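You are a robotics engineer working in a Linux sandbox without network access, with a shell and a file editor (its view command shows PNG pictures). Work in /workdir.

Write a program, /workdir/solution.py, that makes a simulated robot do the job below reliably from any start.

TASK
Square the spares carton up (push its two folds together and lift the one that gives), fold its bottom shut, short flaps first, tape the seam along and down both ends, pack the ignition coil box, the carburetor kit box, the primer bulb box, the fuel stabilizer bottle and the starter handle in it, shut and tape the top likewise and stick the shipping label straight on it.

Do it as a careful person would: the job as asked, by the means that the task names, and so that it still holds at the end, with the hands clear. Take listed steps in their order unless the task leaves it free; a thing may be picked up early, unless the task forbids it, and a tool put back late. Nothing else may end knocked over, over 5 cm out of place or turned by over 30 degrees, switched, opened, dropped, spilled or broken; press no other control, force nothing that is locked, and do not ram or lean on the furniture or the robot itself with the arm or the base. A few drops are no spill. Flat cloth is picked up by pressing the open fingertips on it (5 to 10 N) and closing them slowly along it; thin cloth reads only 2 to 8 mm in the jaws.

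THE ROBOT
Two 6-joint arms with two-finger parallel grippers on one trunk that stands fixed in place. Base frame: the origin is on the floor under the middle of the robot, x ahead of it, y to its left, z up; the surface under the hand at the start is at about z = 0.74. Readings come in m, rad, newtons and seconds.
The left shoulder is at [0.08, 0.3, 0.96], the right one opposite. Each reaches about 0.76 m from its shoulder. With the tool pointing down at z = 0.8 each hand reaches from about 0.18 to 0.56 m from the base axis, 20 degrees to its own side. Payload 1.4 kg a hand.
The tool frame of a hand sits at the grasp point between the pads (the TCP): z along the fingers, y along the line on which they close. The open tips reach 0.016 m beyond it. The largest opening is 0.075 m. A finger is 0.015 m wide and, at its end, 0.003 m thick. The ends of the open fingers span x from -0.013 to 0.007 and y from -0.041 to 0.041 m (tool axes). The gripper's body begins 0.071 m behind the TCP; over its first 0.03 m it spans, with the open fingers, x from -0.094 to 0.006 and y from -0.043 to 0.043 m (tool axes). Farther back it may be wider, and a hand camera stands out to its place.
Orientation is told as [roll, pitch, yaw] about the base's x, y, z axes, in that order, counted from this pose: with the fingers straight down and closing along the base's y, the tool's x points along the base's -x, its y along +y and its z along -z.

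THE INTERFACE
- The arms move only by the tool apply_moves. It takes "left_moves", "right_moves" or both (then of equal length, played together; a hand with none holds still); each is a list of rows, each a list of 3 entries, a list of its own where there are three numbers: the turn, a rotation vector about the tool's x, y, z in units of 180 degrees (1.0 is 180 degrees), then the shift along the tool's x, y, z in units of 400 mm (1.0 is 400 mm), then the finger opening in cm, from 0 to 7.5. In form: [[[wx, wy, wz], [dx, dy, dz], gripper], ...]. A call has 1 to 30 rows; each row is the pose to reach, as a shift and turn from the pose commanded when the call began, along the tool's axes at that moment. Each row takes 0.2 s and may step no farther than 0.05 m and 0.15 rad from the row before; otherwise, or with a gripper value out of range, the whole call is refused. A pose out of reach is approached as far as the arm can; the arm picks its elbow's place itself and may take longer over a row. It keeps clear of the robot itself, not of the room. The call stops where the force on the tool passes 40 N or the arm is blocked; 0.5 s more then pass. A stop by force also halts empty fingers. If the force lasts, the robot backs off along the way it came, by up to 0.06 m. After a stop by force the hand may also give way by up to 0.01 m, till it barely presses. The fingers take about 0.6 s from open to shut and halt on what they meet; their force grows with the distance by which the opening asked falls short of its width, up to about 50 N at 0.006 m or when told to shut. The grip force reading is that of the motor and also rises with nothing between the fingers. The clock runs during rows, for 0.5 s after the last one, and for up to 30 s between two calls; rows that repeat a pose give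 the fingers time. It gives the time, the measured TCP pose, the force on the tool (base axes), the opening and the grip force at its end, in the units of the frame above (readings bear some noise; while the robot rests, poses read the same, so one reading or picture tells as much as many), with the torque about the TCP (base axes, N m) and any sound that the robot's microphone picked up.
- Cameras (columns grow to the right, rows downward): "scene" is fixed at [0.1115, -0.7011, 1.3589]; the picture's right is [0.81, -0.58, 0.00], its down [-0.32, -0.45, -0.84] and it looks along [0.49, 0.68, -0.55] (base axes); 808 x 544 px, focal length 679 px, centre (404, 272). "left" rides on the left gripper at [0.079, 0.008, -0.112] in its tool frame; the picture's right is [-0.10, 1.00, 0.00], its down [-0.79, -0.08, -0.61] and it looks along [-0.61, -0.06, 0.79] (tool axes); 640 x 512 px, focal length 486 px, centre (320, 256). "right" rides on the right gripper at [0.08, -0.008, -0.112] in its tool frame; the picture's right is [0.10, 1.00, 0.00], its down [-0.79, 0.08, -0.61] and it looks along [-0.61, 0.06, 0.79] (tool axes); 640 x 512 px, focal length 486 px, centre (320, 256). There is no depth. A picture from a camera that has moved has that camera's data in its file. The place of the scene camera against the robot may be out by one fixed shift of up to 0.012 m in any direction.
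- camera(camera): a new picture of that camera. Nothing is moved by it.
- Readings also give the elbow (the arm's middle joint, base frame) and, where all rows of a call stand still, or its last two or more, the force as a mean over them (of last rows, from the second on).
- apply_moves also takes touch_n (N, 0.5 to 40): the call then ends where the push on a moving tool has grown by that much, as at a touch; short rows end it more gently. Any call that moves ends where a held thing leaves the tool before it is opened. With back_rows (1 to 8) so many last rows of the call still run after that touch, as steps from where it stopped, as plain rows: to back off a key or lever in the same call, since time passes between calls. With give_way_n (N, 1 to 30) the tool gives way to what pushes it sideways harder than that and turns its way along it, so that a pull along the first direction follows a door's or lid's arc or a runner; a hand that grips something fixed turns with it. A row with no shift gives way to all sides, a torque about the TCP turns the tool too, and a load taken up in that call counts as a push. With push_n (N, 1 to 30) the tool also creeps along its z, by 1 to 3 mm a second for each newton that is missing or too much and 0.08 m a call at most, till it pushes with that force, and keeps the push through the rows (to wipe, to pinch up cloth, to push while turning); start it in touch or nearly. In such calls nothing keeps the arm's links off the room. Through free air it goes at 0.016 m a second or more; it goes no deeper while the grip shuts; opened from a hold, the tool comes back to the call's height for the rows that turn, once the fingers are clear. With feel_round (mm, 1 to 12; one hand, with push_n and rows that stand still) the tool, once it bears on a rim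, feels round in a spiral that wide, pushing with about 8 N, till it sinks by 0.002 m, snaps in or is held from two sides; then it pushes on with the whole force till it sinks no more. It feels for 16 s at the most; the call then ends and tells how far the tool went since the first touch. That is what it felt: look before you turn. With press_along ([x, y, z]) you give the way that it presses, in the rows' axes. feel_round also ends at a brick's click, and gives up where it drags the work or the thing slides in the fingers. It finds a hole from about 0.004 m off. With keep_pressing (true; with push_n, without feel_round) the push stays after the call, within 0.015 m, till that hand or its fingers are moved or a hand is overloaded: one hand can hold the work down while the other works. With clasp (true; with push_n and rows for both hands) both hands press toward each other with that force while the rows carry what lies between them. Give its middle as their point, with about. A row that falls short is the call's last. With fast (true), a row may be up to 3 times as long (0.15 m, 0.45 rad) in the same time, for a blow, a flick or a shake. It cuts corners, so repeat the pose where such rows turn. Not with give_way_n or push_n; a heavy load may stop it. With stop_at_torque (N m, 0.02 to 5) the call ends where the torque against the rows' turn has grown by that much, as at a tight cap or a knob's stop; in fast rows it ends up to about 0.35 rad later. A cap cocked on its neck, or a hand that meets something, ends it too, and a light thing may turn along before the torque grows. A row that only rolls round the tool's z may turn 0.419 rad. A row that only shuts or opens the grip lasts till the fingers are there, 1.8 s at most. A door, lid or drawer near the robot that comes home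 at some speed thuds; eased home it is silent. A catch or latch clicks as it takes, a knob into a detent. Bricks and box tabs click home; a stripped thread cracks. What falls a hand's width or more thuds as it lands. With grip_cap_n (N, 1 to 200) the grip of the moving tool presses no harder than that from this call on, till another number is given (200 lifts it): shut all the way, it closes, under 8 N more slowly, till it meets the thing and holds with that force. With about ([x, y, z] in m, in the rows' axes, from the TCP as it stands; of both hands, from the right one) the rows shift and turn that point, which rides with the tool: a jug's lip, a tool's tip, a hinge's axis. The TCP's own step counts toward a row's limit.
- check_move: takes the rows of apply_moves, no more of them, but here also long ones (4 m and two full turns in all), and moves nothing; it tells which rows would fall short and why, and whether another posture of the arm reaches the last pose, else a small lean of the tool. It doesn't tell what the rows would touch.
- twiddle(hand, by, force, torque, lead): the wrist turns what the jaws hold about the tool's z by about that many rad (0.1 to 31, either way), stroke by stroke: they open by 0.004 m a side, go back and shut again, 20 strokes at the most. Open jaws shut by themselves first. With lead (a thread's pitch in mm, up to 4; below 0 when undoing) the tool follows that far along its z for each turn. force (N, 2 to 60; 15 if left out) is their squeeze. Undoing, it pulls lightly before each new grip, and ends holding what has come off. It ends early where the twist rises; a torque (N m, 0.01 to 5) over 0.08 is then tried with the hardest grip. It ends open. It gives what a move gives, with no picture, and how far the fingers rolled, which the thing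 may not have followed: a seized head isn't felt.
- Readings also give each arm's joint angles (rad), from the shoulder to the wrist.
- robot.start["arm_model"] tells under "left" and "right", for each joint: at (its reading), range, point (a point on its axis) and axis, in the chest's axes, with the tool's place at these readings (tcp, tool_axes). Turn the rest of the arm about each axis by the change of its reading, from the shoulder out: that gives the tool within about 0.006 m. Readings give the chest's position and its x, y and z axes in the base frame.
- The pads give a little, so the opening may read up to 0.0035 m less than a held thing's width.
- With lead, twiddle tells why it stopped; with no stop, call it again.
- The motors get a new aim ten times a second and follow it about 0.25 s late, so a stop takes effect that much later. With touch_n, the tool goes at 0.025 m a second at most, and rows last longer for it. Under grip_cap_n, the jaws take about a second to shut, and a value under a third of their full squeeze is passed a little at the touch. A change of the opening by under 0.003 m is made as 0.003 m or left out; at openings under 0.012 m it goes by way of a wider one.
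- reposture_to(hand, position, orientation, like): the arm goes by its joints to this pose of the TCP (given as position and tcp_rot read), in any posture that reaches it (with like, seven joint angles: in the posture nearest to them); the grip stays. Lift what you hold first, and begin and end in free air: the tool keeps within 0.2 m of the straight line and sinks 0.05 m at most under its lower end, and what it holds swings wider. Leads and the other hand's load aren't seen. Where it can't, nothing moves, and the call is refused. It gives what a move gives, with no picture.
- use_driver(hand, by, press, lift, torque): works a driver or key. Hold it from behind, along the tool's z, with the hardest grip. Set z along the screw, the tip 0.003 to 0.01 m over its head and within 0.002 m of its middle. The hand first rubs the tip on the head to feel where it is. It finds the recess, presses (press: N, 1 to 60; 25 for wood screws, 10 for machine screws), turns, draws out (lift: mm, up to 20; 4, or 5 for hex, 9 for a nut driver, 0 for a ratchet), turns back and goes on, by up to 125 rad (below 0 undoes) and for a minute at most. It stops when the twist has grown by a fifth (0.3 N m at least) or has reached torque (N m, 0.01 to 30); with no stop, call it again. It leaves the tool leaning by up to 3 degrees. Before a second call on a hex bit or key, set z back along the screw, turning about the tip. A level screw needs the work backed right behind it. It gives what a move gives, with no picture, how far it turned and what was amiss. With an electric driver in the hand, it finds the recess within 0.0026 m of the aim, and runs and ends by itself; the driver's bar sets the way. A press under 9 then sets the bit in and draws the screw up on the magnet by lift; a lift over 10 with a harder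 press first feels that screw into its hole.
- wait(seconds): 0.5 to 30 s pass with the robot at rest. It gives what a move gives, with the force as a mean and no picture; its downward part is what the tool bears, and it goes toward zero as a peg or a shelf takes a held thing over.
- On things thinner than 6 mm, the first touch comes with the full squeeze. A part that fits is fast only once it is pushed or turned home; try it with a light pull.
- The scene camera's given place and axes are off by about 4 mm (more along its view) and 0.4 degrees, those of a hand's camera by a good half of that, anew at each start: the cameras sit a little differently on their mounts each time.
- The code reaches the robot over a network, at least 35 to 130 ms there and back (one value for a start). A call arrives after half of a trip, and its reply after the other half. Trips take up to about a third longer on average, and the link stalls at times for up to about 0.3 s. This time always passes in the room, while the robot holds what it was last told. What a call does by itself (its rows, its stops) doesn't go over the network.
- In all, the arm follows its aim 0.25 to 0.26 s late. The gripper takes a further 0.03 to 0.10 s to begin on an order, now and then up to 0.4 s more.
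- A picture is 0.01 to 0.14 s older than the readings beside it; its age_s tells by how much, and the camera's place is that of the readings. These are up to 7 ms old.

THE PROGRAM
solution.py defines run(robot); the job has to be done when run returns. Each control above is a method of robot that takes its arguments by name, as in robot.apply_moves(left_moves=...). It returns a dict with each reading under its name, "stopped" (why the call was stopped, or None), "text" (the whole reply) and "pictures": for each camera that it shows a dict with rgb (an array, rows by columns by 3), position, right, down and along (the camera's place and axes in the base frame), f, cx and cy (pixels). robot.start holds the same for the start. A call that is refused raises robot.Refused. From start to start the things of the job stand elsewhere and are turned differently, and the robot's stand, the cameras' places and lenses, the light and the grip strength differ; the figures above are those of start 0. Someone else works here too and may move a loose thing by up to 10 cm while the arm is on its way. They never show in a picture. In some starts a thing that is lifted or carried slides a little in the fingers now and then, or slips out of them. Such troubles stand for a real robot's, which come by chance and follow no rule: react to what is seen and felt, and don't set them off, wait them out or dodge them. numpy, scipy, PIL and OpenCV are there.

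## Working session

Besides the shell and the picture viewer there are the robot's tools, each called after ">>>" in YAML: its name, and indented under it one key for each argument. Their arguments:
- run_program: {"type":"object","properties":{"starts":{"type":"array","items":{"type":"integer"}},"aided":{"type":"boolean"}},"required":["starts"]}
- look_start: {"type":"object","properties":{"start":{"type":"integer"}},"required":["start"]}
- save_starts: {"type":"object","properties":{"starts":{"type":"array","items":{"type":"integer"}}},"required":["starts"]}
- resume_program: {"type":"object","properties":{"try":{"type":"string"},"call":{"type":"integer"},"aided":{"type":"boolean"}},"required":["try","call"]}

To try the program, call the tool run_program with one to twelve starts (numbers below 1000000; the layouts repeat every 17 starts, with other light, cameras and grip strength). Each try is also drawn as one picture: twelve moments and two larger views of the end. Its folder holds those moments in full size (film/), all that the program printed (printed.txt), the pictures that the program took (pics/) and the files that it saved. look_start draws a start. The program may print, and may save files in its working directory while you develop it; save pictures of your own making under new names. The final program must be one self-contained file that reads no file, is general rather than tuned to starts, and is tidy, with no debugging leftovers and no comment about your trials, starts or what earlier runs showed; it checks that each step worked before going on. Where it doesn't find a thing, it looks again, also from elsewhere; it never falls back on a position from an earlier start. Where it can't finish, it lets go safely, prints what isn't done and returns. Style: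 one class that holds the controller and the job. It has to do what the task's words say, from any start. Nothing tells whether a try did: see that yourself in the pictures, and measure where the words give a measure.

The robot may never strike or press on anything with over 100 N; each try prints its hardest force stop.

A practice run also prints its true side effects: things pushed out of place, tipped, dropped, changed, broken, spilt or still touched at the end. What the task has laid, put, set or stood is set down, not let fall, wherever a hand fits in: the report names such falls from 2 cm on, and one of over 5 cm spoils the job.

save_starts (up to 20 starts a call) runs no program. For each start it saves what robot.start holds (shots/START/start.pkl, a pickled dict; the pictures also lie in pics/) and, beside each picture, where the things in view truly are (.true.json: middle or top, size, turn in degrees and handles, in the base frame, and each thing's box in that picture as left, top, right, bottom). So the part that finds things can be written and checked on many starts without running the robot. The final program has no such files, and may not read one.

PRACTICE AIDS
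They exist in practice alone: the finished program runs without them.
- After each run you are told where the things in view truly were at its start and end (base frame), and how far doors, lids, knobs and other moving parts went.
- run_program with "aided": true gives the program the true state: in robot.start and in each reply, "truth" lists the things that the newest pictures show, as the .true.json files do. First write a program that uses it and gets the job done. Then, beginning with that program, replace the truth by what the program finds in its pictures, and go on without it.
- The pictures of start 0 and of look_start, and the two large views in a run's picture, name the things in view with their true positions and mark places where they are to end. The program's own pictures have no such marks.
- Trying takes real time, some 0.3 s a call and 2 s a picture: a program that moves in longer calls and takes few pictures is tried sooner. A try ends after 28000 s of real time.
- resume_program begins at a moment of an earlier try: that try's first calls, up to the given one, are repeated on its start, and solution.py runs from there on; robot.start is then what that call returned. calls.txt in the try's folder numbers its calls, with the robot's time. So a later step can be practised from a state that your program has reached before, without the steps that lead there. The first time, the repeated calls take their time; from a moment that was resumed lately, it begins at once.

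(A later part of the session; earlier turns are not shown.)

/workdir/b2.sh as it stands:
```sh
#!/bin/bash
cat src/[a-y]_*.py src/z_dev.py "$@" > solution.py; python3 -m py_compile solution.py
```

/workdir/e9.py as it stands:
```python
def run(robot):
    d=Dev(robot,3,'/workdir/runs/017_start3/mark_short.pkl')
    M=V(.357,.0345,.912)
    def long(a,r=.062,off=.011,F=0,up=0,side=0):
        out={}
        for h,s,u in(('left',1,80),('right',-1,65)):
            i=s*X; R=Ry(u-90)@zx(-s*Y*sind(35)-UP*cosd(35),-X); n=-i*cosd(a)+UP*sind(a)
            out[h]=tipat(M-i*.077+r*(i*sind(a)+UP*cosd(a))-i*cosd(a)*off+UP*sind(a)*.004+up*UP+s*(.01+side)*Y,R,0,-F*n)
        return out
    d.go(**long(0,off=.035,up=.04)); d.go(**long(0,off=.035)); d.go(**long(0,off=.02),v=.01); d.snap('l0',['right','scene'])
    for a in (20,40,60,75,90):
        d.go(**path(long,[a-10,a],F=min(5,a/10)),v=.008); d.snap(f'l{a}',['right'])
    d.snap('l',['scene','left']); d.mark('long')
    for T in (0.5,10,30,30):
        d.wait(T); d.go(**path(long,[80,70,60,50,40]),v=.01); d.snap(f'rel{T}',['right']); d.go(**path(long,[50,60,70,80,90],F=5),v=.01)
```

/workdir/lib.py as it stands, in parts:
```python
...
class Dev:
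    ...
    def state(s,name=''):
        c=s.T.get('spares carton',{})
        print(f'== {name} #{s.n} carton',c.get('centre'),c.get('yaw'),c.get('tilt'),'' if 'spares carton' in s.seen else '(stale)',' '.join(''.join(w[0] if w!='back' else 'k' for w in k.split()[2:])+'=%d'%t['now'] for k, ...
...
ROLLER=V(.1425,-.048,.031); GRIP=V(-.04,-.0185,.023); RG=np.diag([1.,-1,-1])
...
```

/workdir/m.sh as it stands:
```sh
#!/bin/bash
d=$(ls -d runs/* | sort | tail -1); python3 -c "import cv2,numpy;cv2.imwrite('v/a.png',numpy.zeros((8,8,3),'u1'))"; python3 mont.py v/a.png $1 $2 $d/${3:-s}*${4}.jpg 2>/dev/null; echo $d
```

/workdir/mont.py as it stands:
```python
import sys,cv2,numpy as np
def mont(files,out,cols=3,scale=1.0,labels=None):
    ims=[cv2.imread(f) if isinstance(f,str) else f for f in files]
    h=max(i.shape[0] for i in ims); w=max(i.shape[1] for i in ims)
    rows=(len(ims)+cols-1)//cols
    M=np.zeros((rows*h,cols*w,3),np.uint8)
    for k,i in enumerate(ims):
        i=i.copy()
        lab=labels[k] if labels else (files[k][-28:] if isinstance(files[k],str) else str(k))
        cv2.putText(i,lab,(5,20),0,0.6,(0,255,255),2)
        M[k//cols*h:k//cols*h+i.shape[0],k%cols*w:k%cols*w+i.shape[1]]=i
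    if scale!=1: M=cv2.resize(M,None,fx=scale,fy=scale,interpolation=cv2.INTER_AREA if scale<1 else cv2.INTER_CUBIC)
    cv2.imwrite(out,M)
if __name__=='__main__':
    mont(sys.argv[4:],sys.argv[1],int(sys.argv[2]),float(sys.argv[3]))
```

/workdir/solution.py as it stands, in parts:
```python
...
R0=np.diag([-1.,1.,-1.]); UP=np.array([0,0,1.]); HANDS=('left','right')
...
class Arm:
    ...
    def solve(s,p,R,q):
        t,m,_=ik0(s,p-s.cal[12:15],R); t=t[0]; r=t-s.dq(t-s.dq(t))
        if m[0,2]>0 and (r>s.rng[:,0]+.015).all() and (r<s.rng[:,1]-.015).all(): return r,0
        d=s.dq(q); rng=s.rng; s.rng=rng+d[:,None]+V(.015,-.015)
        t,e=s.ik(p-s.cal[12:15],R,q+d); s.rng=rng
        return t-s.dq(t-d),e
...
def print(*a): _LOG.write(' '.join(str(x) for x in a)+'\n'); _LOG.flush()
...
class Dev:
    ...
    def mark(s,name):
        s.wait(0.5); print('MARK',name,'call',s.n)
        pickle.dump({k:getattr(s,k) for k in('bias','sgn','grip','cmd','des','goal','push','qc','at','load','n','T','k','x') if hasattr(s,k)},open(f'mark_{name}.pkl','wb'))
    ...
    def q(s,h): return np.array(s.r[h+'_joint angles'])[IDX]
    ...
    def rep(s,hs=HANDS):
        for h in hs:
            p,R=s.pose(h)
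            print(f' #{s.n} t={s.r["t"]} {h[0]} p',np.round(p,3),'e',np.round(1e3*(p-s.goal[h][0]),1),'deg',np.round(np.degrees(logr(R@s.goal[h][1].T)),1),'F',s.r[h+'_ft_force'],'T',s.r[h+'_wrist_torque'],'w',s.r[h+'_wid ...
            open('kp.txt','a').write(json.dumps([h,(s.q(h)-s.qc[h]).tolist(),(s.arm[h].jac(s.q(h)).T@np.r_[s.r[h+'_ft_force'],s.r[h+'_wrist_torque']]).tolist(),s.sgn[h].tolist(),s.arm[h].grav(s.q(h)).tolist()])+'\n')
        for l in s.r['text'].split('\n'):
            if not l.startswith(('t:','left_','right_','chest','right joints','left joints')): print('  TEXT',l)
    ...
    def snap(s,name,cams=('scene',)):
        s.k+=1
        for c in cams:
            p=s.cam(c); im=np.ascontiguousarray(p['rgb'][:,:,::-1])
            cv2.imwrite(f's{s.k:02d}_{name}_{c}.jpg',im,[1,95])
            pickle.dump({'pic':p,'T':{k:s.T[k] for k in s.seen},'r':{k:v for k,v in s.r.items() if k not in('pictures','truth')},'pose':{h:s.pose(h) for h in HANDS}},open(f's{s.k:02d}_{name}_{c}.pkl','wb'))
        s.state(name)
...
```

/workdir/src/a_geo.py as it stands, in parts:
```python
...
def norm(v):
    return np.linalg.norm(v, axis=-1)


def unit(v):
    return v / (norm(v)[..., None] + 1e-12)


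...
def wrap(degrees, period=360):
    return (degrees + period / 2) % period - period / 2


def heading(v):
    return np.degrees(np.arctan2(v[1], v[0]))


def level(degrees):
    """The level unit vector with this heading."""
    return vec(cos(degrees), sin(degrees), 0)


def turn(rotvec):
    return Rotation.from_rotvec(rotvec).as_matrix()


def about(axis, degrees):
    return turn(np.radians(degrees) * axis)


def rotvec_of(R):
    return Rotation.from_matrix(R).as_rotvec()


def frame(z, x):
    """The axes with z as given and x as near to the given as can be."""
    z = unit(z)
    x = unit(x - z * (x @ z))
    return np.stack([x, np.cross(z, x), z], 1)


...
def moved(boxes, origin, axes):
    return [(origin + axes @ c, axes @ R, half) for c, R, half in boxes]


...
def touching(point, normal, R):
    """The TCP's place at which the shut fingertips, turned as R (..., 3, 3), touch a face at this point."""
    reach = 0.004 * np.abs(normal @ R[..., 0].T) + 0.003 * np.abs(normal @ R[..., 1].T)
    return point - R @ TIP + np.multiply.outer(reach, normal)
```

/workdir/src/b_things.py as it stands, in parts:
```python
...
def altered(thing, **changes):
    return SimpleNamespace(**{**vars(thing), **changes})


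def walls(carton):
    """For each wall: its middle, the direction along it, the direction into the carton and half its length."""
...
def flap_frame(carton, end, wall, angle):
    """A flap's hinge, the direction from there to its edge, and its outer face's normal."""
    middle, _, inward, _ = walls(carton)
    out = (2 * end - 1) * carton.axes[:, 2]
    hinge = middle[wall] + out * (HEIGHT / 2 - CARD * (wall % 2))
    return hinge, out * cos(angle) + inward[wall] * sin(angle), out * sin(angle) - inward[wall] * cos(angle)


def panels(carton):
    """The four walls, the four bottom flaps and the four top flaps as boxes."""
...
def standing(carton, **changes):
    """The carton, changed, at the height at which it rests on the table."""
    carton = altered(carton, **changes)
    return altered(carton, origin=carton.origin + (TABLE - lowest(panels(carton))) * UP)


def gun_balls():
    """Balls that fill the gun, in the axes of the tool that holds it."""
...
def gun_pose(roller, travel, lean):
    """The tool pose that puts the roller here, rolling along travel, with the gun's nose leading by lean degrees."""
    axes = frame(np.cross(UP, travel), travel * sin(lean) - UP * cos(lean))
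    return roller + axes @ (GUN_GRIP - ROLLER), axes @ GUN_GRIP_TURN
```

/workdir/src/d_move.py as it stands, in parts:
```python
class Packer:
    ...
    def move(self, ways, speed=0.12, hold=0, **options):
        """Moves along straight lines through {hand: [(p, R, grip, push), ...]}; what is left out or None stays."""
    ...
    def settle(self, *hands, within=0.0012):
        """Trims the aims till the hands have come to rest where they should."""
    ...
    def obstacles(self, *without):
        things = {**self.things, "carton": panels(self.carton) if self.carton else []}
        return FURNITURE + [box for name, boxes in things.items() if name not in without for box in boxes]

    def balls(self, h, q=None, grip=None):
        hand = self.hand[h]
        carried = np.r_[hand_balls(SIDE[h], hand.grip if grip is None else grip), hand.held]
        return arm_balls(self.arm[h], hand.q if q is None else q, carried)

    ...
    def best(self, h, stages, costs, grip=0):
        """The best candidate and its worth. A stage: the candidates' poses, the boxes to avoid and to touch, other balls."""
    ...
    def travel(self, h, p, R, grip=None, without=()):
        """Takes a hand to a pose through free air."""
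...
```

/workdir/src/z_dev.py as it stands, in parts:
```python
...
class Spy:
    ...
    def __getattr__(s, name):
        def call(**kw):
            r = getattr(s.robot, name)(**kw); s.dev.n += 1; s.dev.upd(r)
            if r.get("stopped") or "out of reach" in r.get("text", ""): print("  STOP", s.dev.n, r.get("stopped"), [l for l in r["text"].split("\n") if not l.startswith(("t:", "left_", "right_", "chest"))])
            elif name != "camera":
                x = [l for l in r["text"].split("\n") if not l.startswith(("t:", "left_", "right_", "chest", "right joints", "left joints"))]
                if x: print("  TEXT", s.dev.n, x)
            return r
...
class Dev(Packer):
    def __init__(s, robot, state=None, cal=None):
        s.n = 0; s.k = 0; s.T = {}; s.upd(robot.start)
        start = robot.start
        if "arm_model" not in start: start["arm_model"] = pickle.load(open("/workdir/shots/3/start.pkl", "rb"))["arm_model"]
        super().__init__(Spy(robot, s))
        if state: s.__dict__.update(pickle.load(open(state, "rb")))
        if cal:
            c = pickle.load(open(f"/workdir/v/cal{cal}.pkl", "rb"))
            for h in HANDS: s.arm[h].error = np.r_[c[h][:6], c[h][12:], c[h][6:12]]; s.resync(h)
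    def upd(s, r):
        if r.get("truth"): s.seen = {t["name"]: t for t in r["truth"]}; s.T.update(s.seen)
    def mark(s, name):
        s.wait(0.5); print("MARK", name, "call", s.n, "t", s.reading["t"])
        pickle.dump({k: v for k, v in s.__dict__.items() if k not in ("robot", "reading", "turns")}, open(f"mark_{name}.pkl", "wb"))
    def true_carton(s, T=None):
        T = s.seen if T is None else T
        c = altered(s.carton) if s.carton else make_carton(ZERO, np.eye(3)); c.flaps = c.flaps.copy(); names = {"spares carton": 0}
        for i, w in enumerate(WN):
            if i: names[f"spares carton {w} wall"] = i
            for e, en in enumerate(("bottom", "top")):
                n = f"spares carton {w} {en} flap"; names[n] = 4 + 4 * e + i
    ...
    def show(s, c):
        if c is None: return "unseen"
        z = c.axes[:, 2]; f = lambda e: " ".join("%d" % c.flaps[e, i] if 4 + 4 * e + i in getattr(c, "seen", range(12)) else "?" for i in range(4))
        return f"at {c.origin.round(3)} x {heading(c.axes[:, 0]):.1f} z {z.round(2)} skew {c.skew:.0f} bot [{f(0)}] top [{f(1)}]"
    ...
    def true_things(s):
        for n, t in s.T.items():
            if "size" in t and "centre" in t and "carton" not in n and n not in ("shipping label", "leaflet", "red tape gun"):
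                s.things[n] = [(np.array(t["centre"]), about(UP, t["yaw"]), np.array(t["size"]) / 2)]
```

```bash
cd /workdir && cat > src/f_job.py <<'E'

    # ------------------------------------------------------------ the carton

    def pair(self, options, stages_of):
        """The best of several ways to share a job between both hands: the way, and each hand's candidate."""
        found, worth = None, -np.inf
        for option in options:
            first, second = sorted(HANDS, key=lambda h: self.best(h, *stages_of(option, h))[1])
            stages, costs = stages_of(option, first)
            a, worth_a = self.best(first, stages, costs)
            if a is None or worth_a < worth:
                continue
            others = [self.balls(first, self.solve(first, p[a], R[a])[0], 0) for p, R, *_ in stages]
            stages, costs = stages_of(option, second)
            b, worth_b = self.best(second, [(*stage, other) for stage, other in zip(stages, others)], costs)
            if b is not None and min(worth_a, worth_b) > worth:
                found, worth = (option, {first: a, second: b}), min(worth_a, worth_b)
        return found, worth

    def plan_carry(self, start, goal, height=0.0):
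        """How both hands clasp the carton by two walls and take it to the goal: their ways and the plan's worth."""
        spin = rotvec_of(goal.axes @ start.axes.T)
        count = 2 + int(np.degrees(norm(spin)) / 8)
        cartons = [standing(start, origin=start.origin + (goal.origin - start.origin) * f, axes=turn(spin * f) @ start.axes)
                   for f in np.linspace(0, 1, count)]
        cartons = [start] + [altered(c, origin=c.origin + 0.014 * UP) for c in cartons] + [goal]
        boxes, grid = self.obstacles("carton"), list(product(range(0, 360, 6), (35, 45, 55, 65), (1, -1)))
        costs = np.array([abs(lean - 52) / 100 for _, lean, _ in grid])

        def poses(normal, carton, gap, rows=slice(None)):
            arounds = [(about(normal, a) @ UP, lean, flip) for a, lean, flip in grid[rows]]
            R = carton.axes @ np.array([frame(u * sin(lean) - normal * cos(lean), flip * np.cross(normal, u))
                                        for u, lean, flip in arounds])
            spot = normal * (np.abs(normal) @ vec(LENGTH, WIDTH, 0) / 2 + CARD + gap) + height * start.axes[2, 2] * UP
            return touching(carton.origin + carton.axes @ spot, carton.axes @ normal, R), R

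        def stages_of(normal, h):
            some = [(start, 0.025), (goal, 0.025)] + [(c, 0) for c in [start, goal] + cartons[1:-1:3] + cartons[-2:-1]]
            return [(*poses(normal * SIDE[h], c, gap), boxes, panels(c)) for c, gap in some], costs

        normals = [n for n in (X, -X, Y, -Y) if max(abs(c.axes[2] @ n) for c in (start, goal)) < 0.3
                   and (start.axes + goal.axes)[1] @ n > 0.3]
        found, worth = self.pair(normals, stages_of)
        if found is None:
            return None, worth
        normal, picks = found
        steps = [(start, 0.025, 0), (start, 0, 0)] + [(c, 0, 1) for c in cartons] + [(goal, 0, 0), (goal, 0.025, 0)]
        return {h: [(*(part[0] for part in poses(normal * SIDE[h], c, gap, slice(k, k + 1))), 0,
                     -firm * SIDE[h] * c.axes @ normal) for c, gap, firm in steps] for h, k in picks.items()}, worth

    def carry(self, ways, goal, squeeze=7.0):
        ways = {h: [(p, R, grip, push * squeeze) for p, R, grip, push in way] for h, way in ways.items()}
        self.reach(ways)
        self.move({h: way[1:3] for h, way in ways.items()}, speed=0.05, hold=1)
        self.move({h: way[3:-3] for h, way in ways.items()}, speed=0.1)
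        self.move({h: way[-3:] for h, way in ways.items()}, speed=0.05)
        self.carton = goal

    def reach(self, ways):
        """Takes both hands to the beginnings of their ways."""
        for h, way in ways.items():
            self.travel(h, *way[0][:3])

    def fold(self, end, pair, angle, radius, torque, seconds=0.0):
        """Both hands bend two opposite flaps in to this angle and let them come back."""
        start, boxes = self.carton, self.obstacles("carton")
        grid = np.array(list(product(range(len(self.turns)), (0.0, 0.25))))
        turns, follow = self.turns[grid[:, 0].astype(int)], grid[:, 1]

        def bent(share):
            flaps = start.flaps.copy()
            flaps[end, pair] += (angle - flaps[end, pair]) * share
            return altered(start, flaps=flaps)

        def poses(wall, aside, share, gap, rows=slice(None)):
            now = bent(share).flaps[end, wall]
            hinge, edge, face = flap_frame(start, end, wall, now)
            axis = np.cross(face, edge)
            R = turn(np.outer(follow[rows], -np.radians(now) * axis)) @ turns[rows]
            point = hinge + radius * edge + (CARD / 2 + gap) * face + aside * walls(start)[1][pair[0]]
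            return touching(point, face, R), R, face

        def stages_of(option, h):
            wall, aside = option[0][HANDS.index(h)], option[1]
            _, edge, face = flap_frame(start, end, wall, angle / 2)
            return [(*poses(wall, aside, share, gap)[:2], boxes, panels(bent(share)))
                    for share, gap in ((1, 0), (0, 0), (0.5, 0), (0, 0.02), (0.75, 0))], 0.3 * (1 + turns[:, :, 2] @ face)

        left_first = sorted(pair, key=lambda wall: -walls(start)[0][wall][1])
        found, worth = self.pair([(left_first, aside) for aside in ((0, 0.02, -0.02) if pair == SHORT else (0,))], stages_of)
        print("fold", found, worth)
        if found is None:
            raise RuntimeError("the flaps are out of reach")
        (order, aside), picks = found

        def ways(steps):
            out = {}
            for h, k in picks.items():
                each = [(poses(order[HANDS.index(h)], aside, share, gap, slice(k, k + 1)), firm) for share, gap, firm in steps]
                out[h] = [(p[0], R[0], 0, -face * firm * torque / radius) for (p, R, face), firm in each]
            return out

        self.reach(ways([(0, 0.02, 0)]))
        self.move(ways([(0, 0.002, 0)] + [(f, 0, min(1, f * angle / 70)) for f in np.linspace(0, 1, 13)]), speed=0.05)
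        if seconds:
            self.wait(seconds)
        self.move(ways([(f, 0, 0) for f in np.linspace(0.95, 0.45, 6)] + [(0.4, 0.015, 0)]), speed=0.05)
        self.carton = bent(0.55)
E
cat > e12.py <<'E'
def run(robot):
    import pickle
    d=Dev(robot,cal=3); old=pickle.load(open('/workdir/runs/017_start3/mark_short.pkl','rb')); d.T=old['T']; d.n=121
    for h in HANDS: d.hand[h].command=old['cmd'][h]; d.hand[h].grip=0
    d.carton=d.true_carton(d.T); print(d.show(d.carton)); d.true_things()
    d.things['leaflet']=[(vec(.759,.044,.873),about(UP,-93)@about(X,-25),vec(.21,.005,.146)),(vec(.759,.044,.745),about(UP,-93),vec(.21,.097,.005))]
    d.things['gun']=moved(GUN_BOXES,vec(.403,-.347,.74),about(UP,92)); d.things['feeder']=[(vec(.572,-.326,.777),about(UP,-63),vec(.06,.059,.038))]
    c=d.snap('begin'); d.carton=c
    t0=_time.time()
    goal=altered(c,origin=vec(.42,-.02,c.origin[2]),axes=about(UP,wrap(150-heading(c.axes[:,0]),180))@c.axes)
    ways,w=d.plan_carry(c,goal,.01); print('worth',w,_time.time()-t0)
    d.carry(ways,goal); d.rep(); d.carton=d.snap('moved')
    d.fold(BOTTOM,LONG,88,.058,.3,1); print(_time.time()-t0); d.rep(); d.carton=d.snap('long','scene','left','right')
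    d.mark('long')
E
cat > fake.py <<'E'
"""kinematic stand-in for the robot, to check plans offline"""
import pickle,sys,numpy as np
class Fake:
    class Refused(Exception): pass
    def __init__(s,G,start=3,q=None,truth=None):
        s.G=G; s.start=pickle.load(open(f'/workdir/shots/{start}/start.pkl','rb')); s.r=dict(s.start); s.truth=truth
        s.arm={h:G['make_arm'](s.start['arm_model'][h],np.array(s.start['chest position']),np.array(s.start['chest axes'])) for h in G['HANDS']}
        s.cmd={h:(np.array(s.r[h+'_position']),G['Rotation'].from_euler('xyz',s.r[h+'_tcp_rot']).as_matrix()@G['DOWN']) for h in s.arm}
        for h,c in (q or {}).items(): s.put(h,*c)
        s.start=dict(s.r,truth=truth); s.rows=0
    def put(s,h,p,R):
        G=s.G; s.cmd[h]=(p,R); q,m=G['inverse'](s.arm[h],p,R)
        s.r[h+'_position']=p; s.r[h+'_tcp_rot']=G['Rotation'].from_matrix(R@G['DOWN']).as_euler('xyz'); s.r[h+'_joint angles']=np.insert(q[0],2,0)
    def apply_moves(s,**kw):
        G=s.G
        for h in s.arm:
            if h+'_moves' in kw:
                rows=kw[h+'_moves']; assert len(rows)<=30; p0,R0=s.cmd[h]; n=len(rows)
                for w,d,g in rows:
                    p,R=p0+R0@np.array(d)*.4,R0@G['turn'](np.array(w)*np.pi)
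                    assert np.linalg.norm(p-s.cmd[h][0])<.05 and np.linalg.norm(G['rotvec_of'](R.T@s.cmd[h][1]))<.15
                    s.put(h,p,R)
        return s.wait(.2*n+.5)
    def wait(s,seconds): s.r['t']=round(s.r['t']+seconds,1); return dict(s.r,stopped=None,text='',truth=s.truth)
    def camera(s,camera): return dict(pictures={camera:s.start['pictures'][camera]},truth=s.truth)
E
./b2.sh e12.py; mkdir -p tmp; cat > f12.py <<'E'
import os,pickle; from fake import Fake
os.chdir('tmp'); G={}; exec(open('../solution.py').read(),G)
old=pickle.load(open('/workdir/runs/017_start3/mark_short.pkl','rb'))
D=G['Dev']; snap=D.snap; D.snap=lambda s,*a:s.carton
G['run'](Fake(G,3,old['cmd'],list(old['T'].values())))
E
python3 f12.py; cat tmp/log.txt
```

```text
at [0.357 0.037 0.864] x -89.9 z [-0. -0. -1.] skew 88 bot [0 93 0 91] top [0 0 0 1]
worth 0.6546605252198483 1.892068862915039
  TEXT 122 ['']
  TEXT 123 ['']
  TEXT 124 ['']
  TEXT 125 ['']
  TEXT 126 ['']
  #126 t=13.3 l pt [0.298 0.05  0.871] e [-4.1  2.  -2.7] deg [0.5 0.5 0.3] F [0.1, -0.2, 0.1] w 0.0751
  #126 t=13.3 r pt [ 0.539 -0.091  0.874] e [ 1.5 -2.8 -0.4] deg [ 0.2 -0.1 -0.2] F [0.1, 0.5, 0.1] w 0.0751
fold (([2, 0], 0), {'left': np.int64(8334), 'right': np.int64(7746)}) 1.2825215091501165
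  TEXT 127 ['']
  TEXT 128 ['']
  TEXT 129 ['']
  TEXT 130 ['']
  TEXT 131 ['']
2.6680803298950195
  #131 t=28.9 l pt [0.456 0.03  0.97 ] e [ 1.5  2.  -0.2] deg [-0.2  0.1 -0.1] F [0.1, -0.2, 0.1] w 0.0751
  #131 t=28.9 r pt [ 0.388 -0.073  0.967] e [-3.1 -3.4 -2.3] deg [-0.2  0.5  0.2] F [0.1, 0.5, 0.1] w 0.0751
  TEXT 132 ['']
MARK long call 132 t 29.4
```

```bash
cd /workdir && sed -i 's/if x: print("  TEXT"/if any(x): print("  TEXT"/' src/z_dev.py && cat > src/g_tape.py <<'E'

    # ------------------------------------------------------------ taping

    def take_gun(self):
        hand, (origin, axes) = self.hand["right"], self.gun
        p, R = origin + axes @ GUN_GRIP, axes @ GUN_GRIP_TURN
        self.travel("right", p + 0.07 * UP, R, 5.0)
        self.move({"right": [(p + 0.02 * UP,), (p,)]}, speed=0.06, hold=1)
        self.settle("right")
        self.move({"right": [(None, None, 0)]}, hold=4)
        del self.things["gun"]
        hand.weight, hand.middle = GUN_WEIGHT, (GUN_MIDDLE - GUN_GRIP) @ GUN_GRIP_TURN
        hand.contact, hand.held = (ROLLER - GUN_GRIP) @ GUN_GRIP_TURN, gun_balls()
        self.move({"right": [(p + 0.01 * UP,), (p + 0.1 * UP,)]}, speed=0.08)

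    def seam(self):
        """The middle of the carton's upper face, and the direction along it toward the left arm."""
        along = level(heading(self.carton.axes[:, 0]))
        return self.carton.origin + (HEIGHT + CARD) / 2 * UP, along * np.sign(along @ level(150))

    def hold_flaps(self, end, force=15.0):
        """The left hand's open fingers lay both long flaps down, near the end at which the tape will arrive."""
        top, along = self.seam()
        R = frame(-along * sin(38) - UP * cos(38), along)
        way = [(touching(top + 0.068 * along + (0.056 * cos(a) + gap) * UP, UP, R), R, min(7.5, 200 * (0.076 - 0.056 * sin(a))),
                -UP * push) for a, gap, push in [(35, 0.035, 0), (35, 0.005, 0)] + [(a, 0, (a - 40) / 5) for a in range(45, 91, 9)]]
        self.travel("left", *way[0][:3])
        self.move({"left": way[1:] + [(None, None, None, -force * UP)]}, speed=0.04, hold=2)
        flaps = self.carton.flaps.copy()
        flaps[end] = 90
        self.carton = altered(self.carton, flaps=flaps)

    def tape_way(self, legs=0.055):
        """The roller's way up one end, along the seam and down the other: (run, place, normal), run 0 at the middle."""
        top, along = self.seam()
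        half, chamfer, way = LENGTH / 2 + CARD, 0.006, []
        for s in (-1, 1):
            corner = top + s * (half - chamfer) * along - chamfer * UP
            part = [(s * (half - chamfer), corner + (chamfer + ROLLER_RADIUS) * UP, UP)]
            for a in (30, 60, 90):
                normal = UP * cos(a) + s * along * sin(a)
                part.append((s * (half - chamfer + 0.02 * np.radians(a)), corner + (chamfer + ROLLER_RADIUS) * normal, normal))
            part.append((part[-1][0] + s * (legs - chamfer), part[-1][1] - (legs - chamfer) * UP, normal))
            way += part[::s]
        return way
E
cat > e12b.py <<'E'
def rolls(d,way,runs,F=6,gap=0,lean=None):
    top,t=d.seam(); S=np.array([w[0] for w in way]); out=[]
    for r in runs:
        c,n=[np.array([np.interp(r,S,[w[k][i] for w in way]) for i in range(3)]) for k in(1,2)]; n=unit(n)
        g=np.interp(r,[-.14,-.02,.1,.135],[-15,-15,-50,-62]) if lean is None else lean
        out.append((*gun_pose(c+gap*n,t,g),0,-F*n))
    return out
def tape(d):
    way=d.tape_way(); S=[w[0] for w in way]; top,t=d.seam()
    print([round(float(d.solve('right',*w[:2])[1][0]),2) for w in rolls(d,way,S)])
    d.travel('right',*rolls(d,way,S[:1],0,.02)[0][:3]); d.settle('right')
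    d.move({'right':rolls(d,way,S[:1],0)+rolls(d,way,S[:1],6)},speed=.03,hold=3); d.rep(); d.snap('t0','scene','left')
    d.move({'right':rolls(d,way,S[1:2])},speed=.03); d.rep(); d.snap('t1','scene')
    d.move({'right':rolls(d,way,S[2:5]+[-.08])},speed=.03); d.rep(); d.snap('t2','scene','left')
    d.move({'right':rolls(d,way,[-.025])},speed=.03); d.rep(); d.snap('t3','scene','left'); d.mark('half')
E
cat >> e12.py <<'E'
    d.gun=vec(.403,-.347,.74),about(UP,92); d.take_gun(); d.rep('right')
    d.hold_flaps(BOTTOM); d.rep('left'); c=d.snap('held','scene','left'); d.carton=c; d.mark('held')
    tape(d)
E
./b2.sh e12b.py e12.py;python3 f12.py; tail -22 tmp/log.txt
```

```text
at [0.357 0.037 0.864] x -89.9 z [-0. -0. -1.] skew 88 bot [0 93 0 91] top [0 0 0 1]
worth 0.6546605252198483 1.8842873573303223
  #126 t=13.3 l pt [0.298 0.05  0.871] e [-4.1  2.  -2.7] deg [0.5 0.5 0.3] F [0.1, -0.2, 0.1] w 0.0751
  #126 t=13.3 r pt [ 0.539 -0.091  0.874] e [ 1.5 -2.8 -0.4] deg [ 0.2 -0.1 -0.2] F [0.1, 0.5, 0.1] w 0.0751
fold (([2, 0], 0), {'left': np.int64(8334), 'right': np.int64(7746)}) 1.2825215091501165
2.667860507965088
  #131 t=28.9 l pt [0.456 0.03  0.97 ] e [ 1.5  2.  -0.2] deg [-0.2  0.1 -0.1] F [0.1, -0.2, 0.1] w 0.0751
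  #131 t=28.9 r pt [ 0.388 -0.073  0.967] e [-3.1 -3.4 -2.3] deg [-0.2  0.5  0.2] F [0.1, 0.5, 0.1] w 0.0751
MARK long call 132 t 29.4
  #137 t=40.1 r pt [ 0.45  -0.195  0.905] e [ 3.7  7.8 33.8] deg [ 3.1 -1.2 -0.6] F [0.1, 0.5, 0.1] w 0.0751
  #139 t=46.5 l pt [0.305 0.065 0.847] e [-56.4  50.5 -69.1] deg [13.2 14.1 -0.5] F [0.1, -0.2, 0.1] w 0.0751
MARK held call 140 t 47.0
[0.95, 0.95, 0.95, 0.96, 0.98, 0.83, 0.76, 0.7, 0.66, 0.65]
  #144 t=57.0 l pt [0.305 0.065 0.847] e [-56.4  50.5 -69.1] deg [13.2 14.1 -0.5] F [0.1, -0.2, 0.1] w 0.0751
  #144 t=57.0 r pt [ 0.436 -0.047  0.84 ] e [-88.6  33.3 -18.7] deg [ 3.8 13.8  5.5] F [0.1, 0.5, 0.1] w 0.0751
  #145 t=59.3 l pt [0.305 0.065 0.847] e [-56.4  50.5 -69.1] deg [13.2 14.1 -0.5] F [0.1, -0.2, 0.1] w 0.0751
  #145 t=59.3 r pt [ 0.438 -0.046  0.896] e [-86.6  34.  -11.5] deg [ 3.9 13.4  5.5] F [0.1, 0.5, 0.1] w 0.0751
  #146 t=61.8 l pt [0.305 0.065 0.847] e [-56.4  50.5 -69.1] deg [13.2 14.1 -0.5] F [0.1, -0.2, 0.1] w 0.0751
  #146 t=61.8 r pt [ 0.442 -0.081  0.88 ] e [-47.3 -21.3 -46. ] deg [-4.   9.8 -1.1] F [0.1, 0.5, 0.1] w 0.0751
  #147 t=64.3 l pt [0.305 0.065 0.847] e [-56.4  50.5 -69.1] deg [13.2 14.1 -0.5] F [0.1, -0.2, 0.1] w 0.0751
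  #147 t=64.3 r pt [ 0.398 -0.06   0.879] e [-44.  -27.5 -46.4] deg [-5.2  9.1 -1. ] F [0.1, 0.5, 0.1] w 0.0751
MARK half call 148 t 64.8
```

>>> resume_program:
  try: "017_start3"
  call: 121
  aided: true

```text
start 3: the program ran to its end; ended at 217 s after 45 calls; force stops 0; side effects: spares carton left bottom is still touched; picture: runs/023_start3/film.png
truly, at the start (base frame, m): spares carton middle [0.357, 0.124, 0.742], turned -76.0 degrees; ignition coil box middle [0.568, 0.298, 0.758], turned -24.0 degrees; spares carton inside top [0.316, 0.114, 0.818], turned -76.0 degrees; carburetor kit box middle [0.275, 0.443, 0.752], turned 23.0 degrees; primer bulb box middle [0.443, 0.494, 0.756], turned -74.0 degrees; fuel stabilizer bottle middle [0.397, 0.355, 0.753], turned -61.0 degrees; starter handle middle [0.289, 0.322, 0.75], turned -93.0 degrees; shipping label middle [0.549, -0.338, 0.815], turned -63.0 degrees; spares carton back bottom flap middle [0.308, -0.042, 0.751], turned to 0.0 degrees (shut 90.0, open 0.0); spares carton right bottom flap middle [0.319, -0.071, 0.744], turned to -0.0 degrees (shut 90.0, open 0.0); spares carton front bottom flap middle [0.273, 0.103, 0.742], turned to 0.0 degrees (shut 90.0, open 0.0); spares carton back wall middle [0.392, -0.022, 0.751], turned to 178.0 degrees (shut 90.0, open 0.0); spares carton left bottom flap middle [0.27, 0.134, 0.748], turned to 0.0 degrees (shut 90.0, open 0.0); spares carton right wall middle [0.399, -0.052, 0.744], turned to 2.0 degrees (shut 90.0, open 0.0); spares carton left wall middle [0.35, 0.153, 0.748], turned to 2.0 degrees (shut 90.0, open 0.0); spares carton back top flap middle [0.476, -0.002, 0.751], turned to 0.0 degrees (shut 90.0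, open 0.0)
truly, at the end (base frame, m): spares carton middle [0.317, 0.044, 0.864], turned -35.0 degrees; ignition coil box middle [0.568, 0.298, 0.758], turned -24.0 degrees; spares carton inside top [0.361, 0.107, 0.906], turned -35.0 degrees; shipping label middle [0.549, -0.338, 0.815], turned -63.0 degrees; spares carton left bottom flap middle [0.301, 0.148, 0.886], turned to 125.1 degrees (shut 90.0, open 0.0); spares carton left wall middle [0.276, 0.167, 0.864], turned to 87.4 degrees (shut 90.0, open 0.0); spares carton front bottom flap middle [0.316, 0.044, 0.95], turned to -1.3 degrees (shut 90.0, open 0.0); spares carton back bottom flap middle [0.394, 0.143, 0.938], turned to 47.7 degrees (shut 90.0, open 0.0); spares carton back wall middle [0.41, 0.166, 0.864], turned to 92.6 degrees (shut 90.0, open 0.0); spares carton front top flap middle [0.317, 0.044, 0.778], turned to -0.4 degrees (shut 90.0, open 0.0); spares carton right bottom flap middle [0.421, 0.067, 0.906], turned to 93.5 degrees (shut 90.0, open 0.0); spares carton back top flap middle [0.408, 0.163, 0.778], turned to 5.9 degrees (shut 90.0, open 0.0); spares carton right wall middle [0.451, 0.044, 0.864], turned to 87.4 degrees (shut 90.0, open 0.0); spares carton right top flap middle [0.451, 0.044, 0.781], turned to 0.0 degrees (shut 90.0, open 0.0); leaflet middle [0.759, 0.044, 0.873], turned -93.0 degrees
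truly, parts that move: spares carton back bottom flap turns from 90 (shut) to 0 (open) degrees: 0 at the start, 0 to 90.4 on the way, 47.7 at the end; spares carton right bottom flap turns from 90 (shut) to 0 (open) degrees: -0 at the start, -0 to 93.8 on the way, 93.5 at the end; spares carton front bottom flap turns from 90 (shut) to 0 (open) degrees: 0 at the start, -1.3 to 2.8 on the way, -1.3 at the end; spares carton back wall turns from 90 (shut) to 0 (open) degrees: 178 at the start, 90.6 to 178 on the way, 92.6 at the end; spares carton left bottom flap turns from 90 (shut) to 0 (open) degrees: 0 at the start, 0 to 126.5 on the way, 125.1 at the end; spares carton right wall turns from 90 (shut) to 0 (open) degrees: 2 at the start, 2 to 89.5 on the way, 87.4 at the end; spares carton left wall turns from 90 (shut) to 0 (open) degrees: 2 at the start, 2 to 89.5 on the way, 87.4 at the end; spares carton back top flap turns from 90 (shut) to 0 (open) degrees: 0 at the start, 0 to 6.4 on the way, 5.9 at the end
```

```bash
cd /workdir && d=$(./m.sh 4 0.6) && cat $d/log.txt
```

```text
at [0.357 0.037 0.864] x -89.9 z [-0. -0. -1.] skew 88 bot [0 93 0 91] top [0 0 0 1]
== begin #122 at [0.357 0.037 0.864] x -89.9 z [ 0. -0. -1.] skew 88 bot [0 93 0 91] top [? 0 ? 1]
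worth 0.6546606506116873 1.9691388607025146
  #127 t=156.4 l pt [0.299 0.048 0.869] e [-3.6  0.4 -4.9] deg [ 0.5  0.8 -0.2] F [2.2, -0.8, -0.7] w 0.0
  #127 t=156.4 r pt [ 0.539 -0.09   0.877] e [ 1.2 -2.2  2.8] deg [-0.6 -0.8 -0.3] F [-3.5, -0.1, 0.5] w 0.0
== moved #128 at [ 0.415 -0.019  0.864] x -28.8 z [ 0.  0. -1.] skew 87 bot [0 93 ? 91] top [? 0 ? 1]
fold (([2, 0], 0), {'left': np.int64(8334), 'right': np.int64(7738)}) 1.2839235328043417
38.82145428657532
  #133 t=173.4 l pt [0.45  0.03  0.974] e [0.6 0.6 4.1] deg [-0.1 -0.6  0. ] F [-2.1, -0.1, -1.2] w 0.0
  #133 t=173.4 r pt [ 0.389 -0.07   0.969] e [ 1.2 -0.9 -0.2] deg [ 0.1 -0.2 -0.3] F [0.6, 0.0, 0.0] w 0.0
== long #136 at [0.443 0.027 0.864] x -31.7 z [ 0. -0. -1.] skew 87 bot [1 93 48 91] top [-1 0 6 1]
MARK long call 137 t 174.7
  STOP 145 stopped in row 7 (right hand): the held thing left the tool; the commanded pose is now the measured one ["right joints allow a turn about the tool's z of: [1.047, -3.142]", 'stopped in row 7 (right hand): the held thing left the tool; the commanded pose is now the measured one']
  #145 t=190.0 r pt [ 0.447 -0.196  0.891] e [-0.  0.  0.] deg [0. 0. 0.] F [1.3, -2.0, -0.8] w 0.0
  #147 t=196.4 l pt [0.335 0.099 0.861] e [-50.3  36.2 -55.1] deg [ 9.9 12.1  0.1] F [0.2, -0.2, 1.2] w 0.041
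== held #149 at [0.367 0.103 0.864] x -35.1 z [-0. -0. -1.] skew 87 bot [-1 93 47 126] top [0 ? 6 1]
MARK held call 150 t 197.6
[1.12, 1.29, 1.32, 1.34, 1.35, 0.63, 0.58, 0.54, 0.51, 0.51]
  STOP 155 None ['right hand out of reach, approached as far as the arm can: row 6 (row 6: the arm would meet the other arm; short by 0.014 m and 0.07 rad)', "right joints allow a turn about the tool's z of: [2.269, 0.0]"]
  #155 t=207.1 l pt [0.332 0.1   0.859] e [-53.3  37.1 -57.3] deg [10.4 12.7  0.1] F [0.2, -0.2, 0.9] w 0.041
  #155 t=207.1 r pt [0.435 0.048 0.843] e [-0.  0.  0.] deg [-0.  0.  0.] F [-0.2, 0.3, -1.0] w 0.0
== t0 #157 at [0.363 0.106 0.864] x -34.8 z [-0. -0. -1.] skew 87 bot [-1 93 47 125] top [0 0 6 ?]
  #158 t=210.2 l pt [0.332 0.1   0.859] e [-53.3  37.1 -57.3] deg [10.4 12.7  0.1] F [0.5, -1.0, 0.7] w 0.041
  #158 t=210.2 r pt [0.433 0.089 0.937] e [-32.4  55.1  29. ] deg [8.1 2.1 6.6] F [0.2, 0.3, -0.8] w 0.0
== t1 #159 at [0.363 0.106 0.864] x -35.0 z [ 0. -0. -1.] skew 87 bot [-1 93 47 124] top [0 0 5 ?]
  #160 t=212.8 l pt [0.332 0.1   0.859] e [-53.3  37.1 -57.3] deg [10.4 12.7  0.1] F [0.2, 0.6, 1.7] w 0.041
  #160 t=212.8 r pt [0.418 0.051 0.913] e [-15.1  -6.4 -12.2] deg [-1.6  2.7  0.5] F [0.9, 0.5, 0.8] w 0.0
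== t2 #162 at [0.362 0.106 0.864] x -35.1 z [-0. -0. -1.] skew 87 bot [-1 93 47 124] top [0 0 5 ?]
  STOP 163 None ['right hand out of reach, approached as far as the arm can: row 9 (row 9: the arm would meet the other arm; short by 0.004 m and 0.0 rad)', "right joints allow a turn about the tool's z of: [2.094, 0.0]", 'the left forearm leant on something, up to 4 N']
  #163 t=215.3 l pt [0.331 0.101 0.858] e [-54.6  38.1 -57.9] deg [10.6 12.9  0.1] F [0.3, -0.8, 1.3] w 0.041
  #163 t=215.3 r pt [0.385 0.074 0.911] e [0. 0. 0.] deg [0. 0. 0.] F [0.1, 0.4, 1.0] w 0.0
== t3 #165 at [0.361 0.107 0.864] x -35.0 z [ 0. -0. -1.] skew 87 bot [-1 93 47 125] top [0 0 5 ?]
MARK half call 166 t 216.5
```

View /workdir/v/a.png

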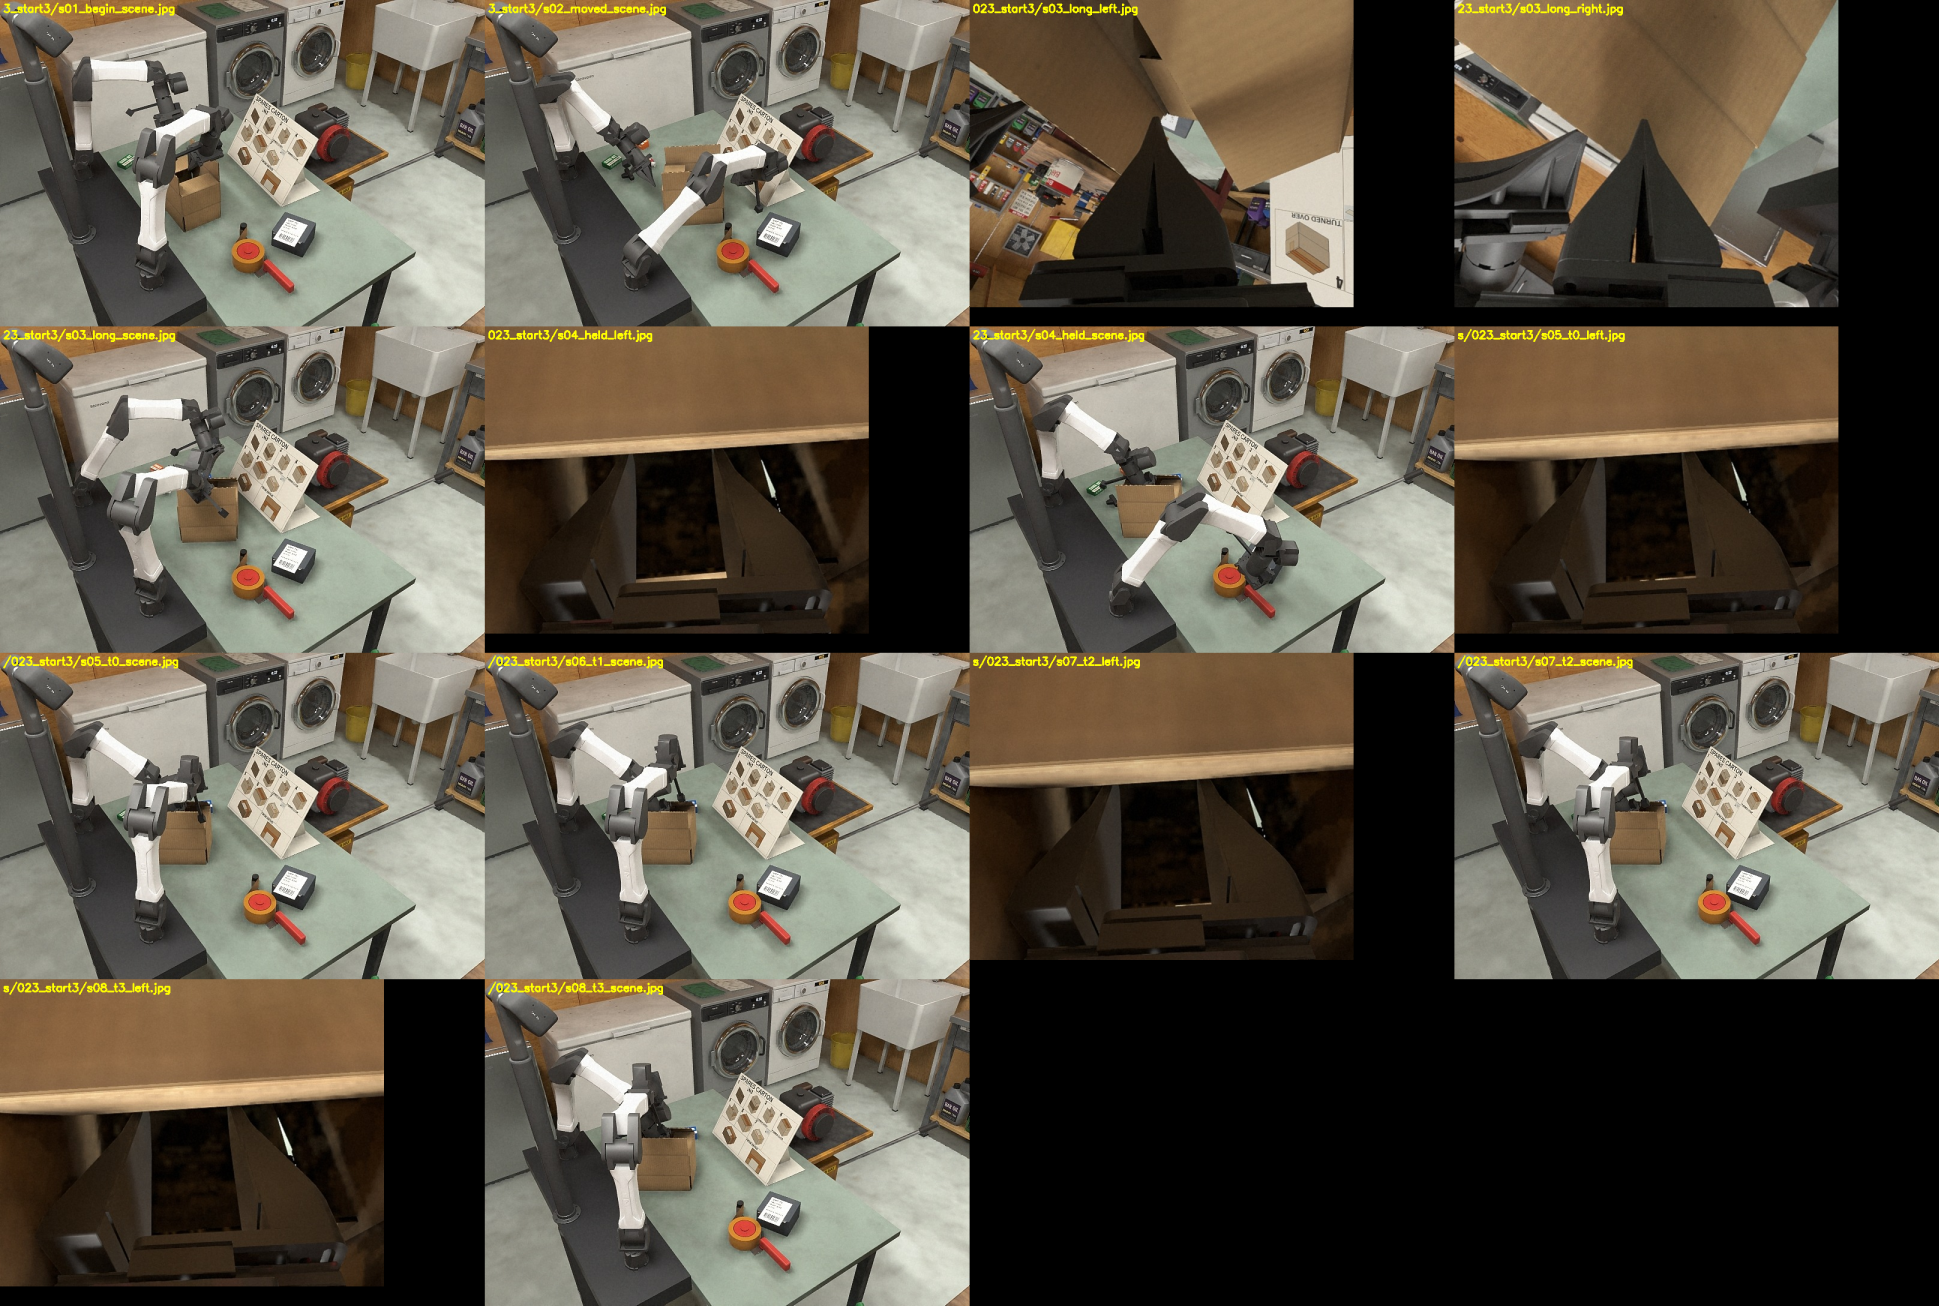

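```bash
cd /workdir && tail -25 runs/023_start3/calls.txt | head -12 | cut -c1-200; python3 - <<'E'
s=open('src/z_dev.py').read()
s=s.replace('''    def mark(s, name):
        s.wait(0.5); print("MARK", name, "call", s.n, "t", s.reading["t"])
        pickle.dump({k: v for k, v in s.__dict__.items() if k not in ("robot", "reading", "turns")}, open(f"mark_{name}.pkl", "wb"))
''','''    def mark(s, name):
        s.wait(0.5); print("MARK", name, "call", s.n, "t", s.reading["t"]); s.save()
    def save(s):
        import io
        s.__dict__.setdefault("_states", {})[s.n] = pickle.dumps({k: v for k, v in s.__dict__.items() if k not in ("robot", "reading", "turns", "_states") and not k.startswith("_")})
        with open("states.pkl", "ab") as f: pickle.dump((s.n, s._states.pop(s.n)), f)
    def play(s, rows, **kw):
        s.save(); ok = super().play(rows, **kw); s.save(); return ok
''')
s=s.replace('''        if state: s.__dict__.update(pickle.load(open(state, "rb")))
''','''        if state:
            f = open(f"/workdir/runs/{state[0]}/states.pkl", "rb"); got = None
            try:
                while True:
                    n, b = pickle.load(f)
                    if n == state[1]: got = b
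            except EOFError: pass
            s.__dict__.update(pickle.loads(got))
''')
open('src/z_dev.py','w').write(s)
s=open('src/f_job.py').read()
i=s.index("    def fold(self")
s=s[:i]+'''    def fold(self, end, pair, angle, radius, torque, seconds=0.0):
        """Bends two opposite flaps in to this angle, the left hand's first while the right hand backs the far wall."""
        start, boxes = self.carton, self.obstacles("carton")
        wall = dict(zip(HANDS, sorted(pair, key=lambda i: -walls(start)[0][i][1])))
        grid = np.array(list(product(range(len(self.turns)), (0.0, 0.25))))
        turns, follow = self.turns[grid[:, 0].astype(int)], grid[:, 1]
        rest = {h: start.flaps[end, wall[h]] for h in HANDS}
        half = min(angle, 90)

        def poses(h, aside, now, gap, out=radius, rows=slice(None)):
            hinge, edge, face = flap_frame(start, end, wall[h], now if out > 0 else 0)
            R = turn(np.outer(follow[rows], np.radians(now) * np.cross(edge, face))) @ turns[rows]
            point = hinge + out * edge + (CARD / 2 + gap) * face + aside * walls(start)[1][pair[0]]
            return touching(point, face, R), R, face

        def bent(left, right):
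            flaps = start.flaps.copy()
            flaps[end, wall["left"]], flaps[end, wall["right"]] = left, right
            return altered(start, flaps=flaps)

        def stages_of(aside, h):
            a, b = rest["left"], rest["right"]
            moments = [(angle, angle, 0, radius), (a, b, 0, -0.016), (half / 2, b, 0, -0.016), (a, b, 0.02, -0.016),
                       (half, b, 0, radius), (half, half / 2, 0, radius), (half, half, 0, radius)]
            stages = [(*(poses(h, aside, left, gap) if h == "left" else poses(h, aside, right, gap, out))[:2], boxes,
                       panels(bent(left, right))) for left, right, gap, out in moments]
            return stages, 0.3 * (1 + turns[:, :, 2] @ flap_frame(start, end, wall[h], angle / 2)[2])

        found, worth = self.pair((0, 0.02, -0.02) if pair == SHORT else (0,), stages_of)
        print("fold", found, worth)
        if found is None:
            raise RuntimeError("the flaps are out of reach")
        aside, picks = found

        def at(h, now, gap=0.0, force=0.0, out=radius, down=0.0):
            p, R, face = poses(h, aside, now, gap, out, slice(picks[h], picks[h] + 1))
            return p[0], R[0], 0, -face * force - down * UP

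        def sweep(h):
            firm = torque / radius
            return [at(h, rest[h])] + [at(h, a, 0, firm * np.interp(a - rest[h], [0, 60], [0.6, 1]), down=2 * cos(a))
                                       for a in np.linspace(rest[h], half, 10)]

        self.reach({"left": [at("left", rest["left"], 0.02)], "right": [at("right", rest["right"], 0.02, out=-0.016)]})
        back = at("right", rest["right"], out=-0.016)
        way = sweep("left")
        for k in (2, 4, 6, 8, 11):
            part = way[max(0, k - (3 if k == 11 else 2)):k]
            self.move({"left": part, "right": [(*back[:3], -w[3] * vec(1, 1, 0)) for w in part]}, speed=0.05)
            self.rep(); self.snap("a")
        self.move({"left": [at("left", half, 0, torque / radius, down=4 * (pair == LONG))],
                   "right": [at("right", rest["right"], 0.012, out=-0.016), at("right", rest["right"], 0.012)]}, speed=0.08)
        way = sweep("right")
        for k in (2, 4, 6, 8, 11):
            self.move({"right": way[max(0, k - (3 if k == 11 else 2)):k]}, speed=0.05)
            self.rep(); self.snap("b")
        if angle > half:
            self.move({h: [at(h, a, 0, torque / radius) for a in np.linspace(half, angle, 7)] for h in HANDS}, speed=0.05)
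        if seconds:
            self.wait(seconds)
        self.move({h: [at(h, angle * f) for f in np.linspace(0.95, 0.5, 6)] + [at(h, 0.45 * angle, 0.015)] for h in HANDS},
                  speed=0.05)
        self.carton = bent(0.55 * angle, 0.55 * angle)
'''
open('src/f_job.py','w').write(s)
s=open('src/g_tape.py').read()
s=s.replace('''        del self.things["gun"]''','''        self.rep("right"); self.snap("gripped", "right")
        del self.things["gun"]''').replace('''        self.move({"right": [(p + 0.01 * UP,), (p + 0.1 * UP,)]}, speed=0.08)''','''        self.move({"right": [(p + 0.01 * UP,)]}, speed=0.03); self.rep("right"); self.snap("up1", "right")
        if not self.move({"right": [(p + 0.1 * UP,)]}, speed=0.08):
            raise RuntimeError("the gun slipped")''')
open('src/g_tape.py','w').write(s)
s=open('e12.py').read()
s=s.replace("d.snap('long','scene','left','right')\n","d.snap('long','scene','left')\n    if min(d.carton.flaps[0])<35: return\n").replace("d.fold(BOTTOM,LONG,88,.058,.3,1)","d.fold(BOTTOM,LONG,90,.058,.28,3)")
open('e12.py','w').write(s)
E
./b2.sh e12b.py e12.py;python3 f12.py; grep fold tmp/log.txt
```

```text
142 185.3 s apply_moves
143 186.2 s apply_moves
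144 188.0 s apply_moves
145 190.0 s apply_moves
146 192.0 s apply_moves
147 196.4 s apply_moves
148 196.4 s camera
149 196.5 s camera
150 197.6 s wait
151 202.3 s apply_moves
152 203.4 s apply_moves
153 204.4 s apply_moves
fold (0, {'left': np.int64(8334), 'right': np.int64(7732)}) 1.2831127023894702
```

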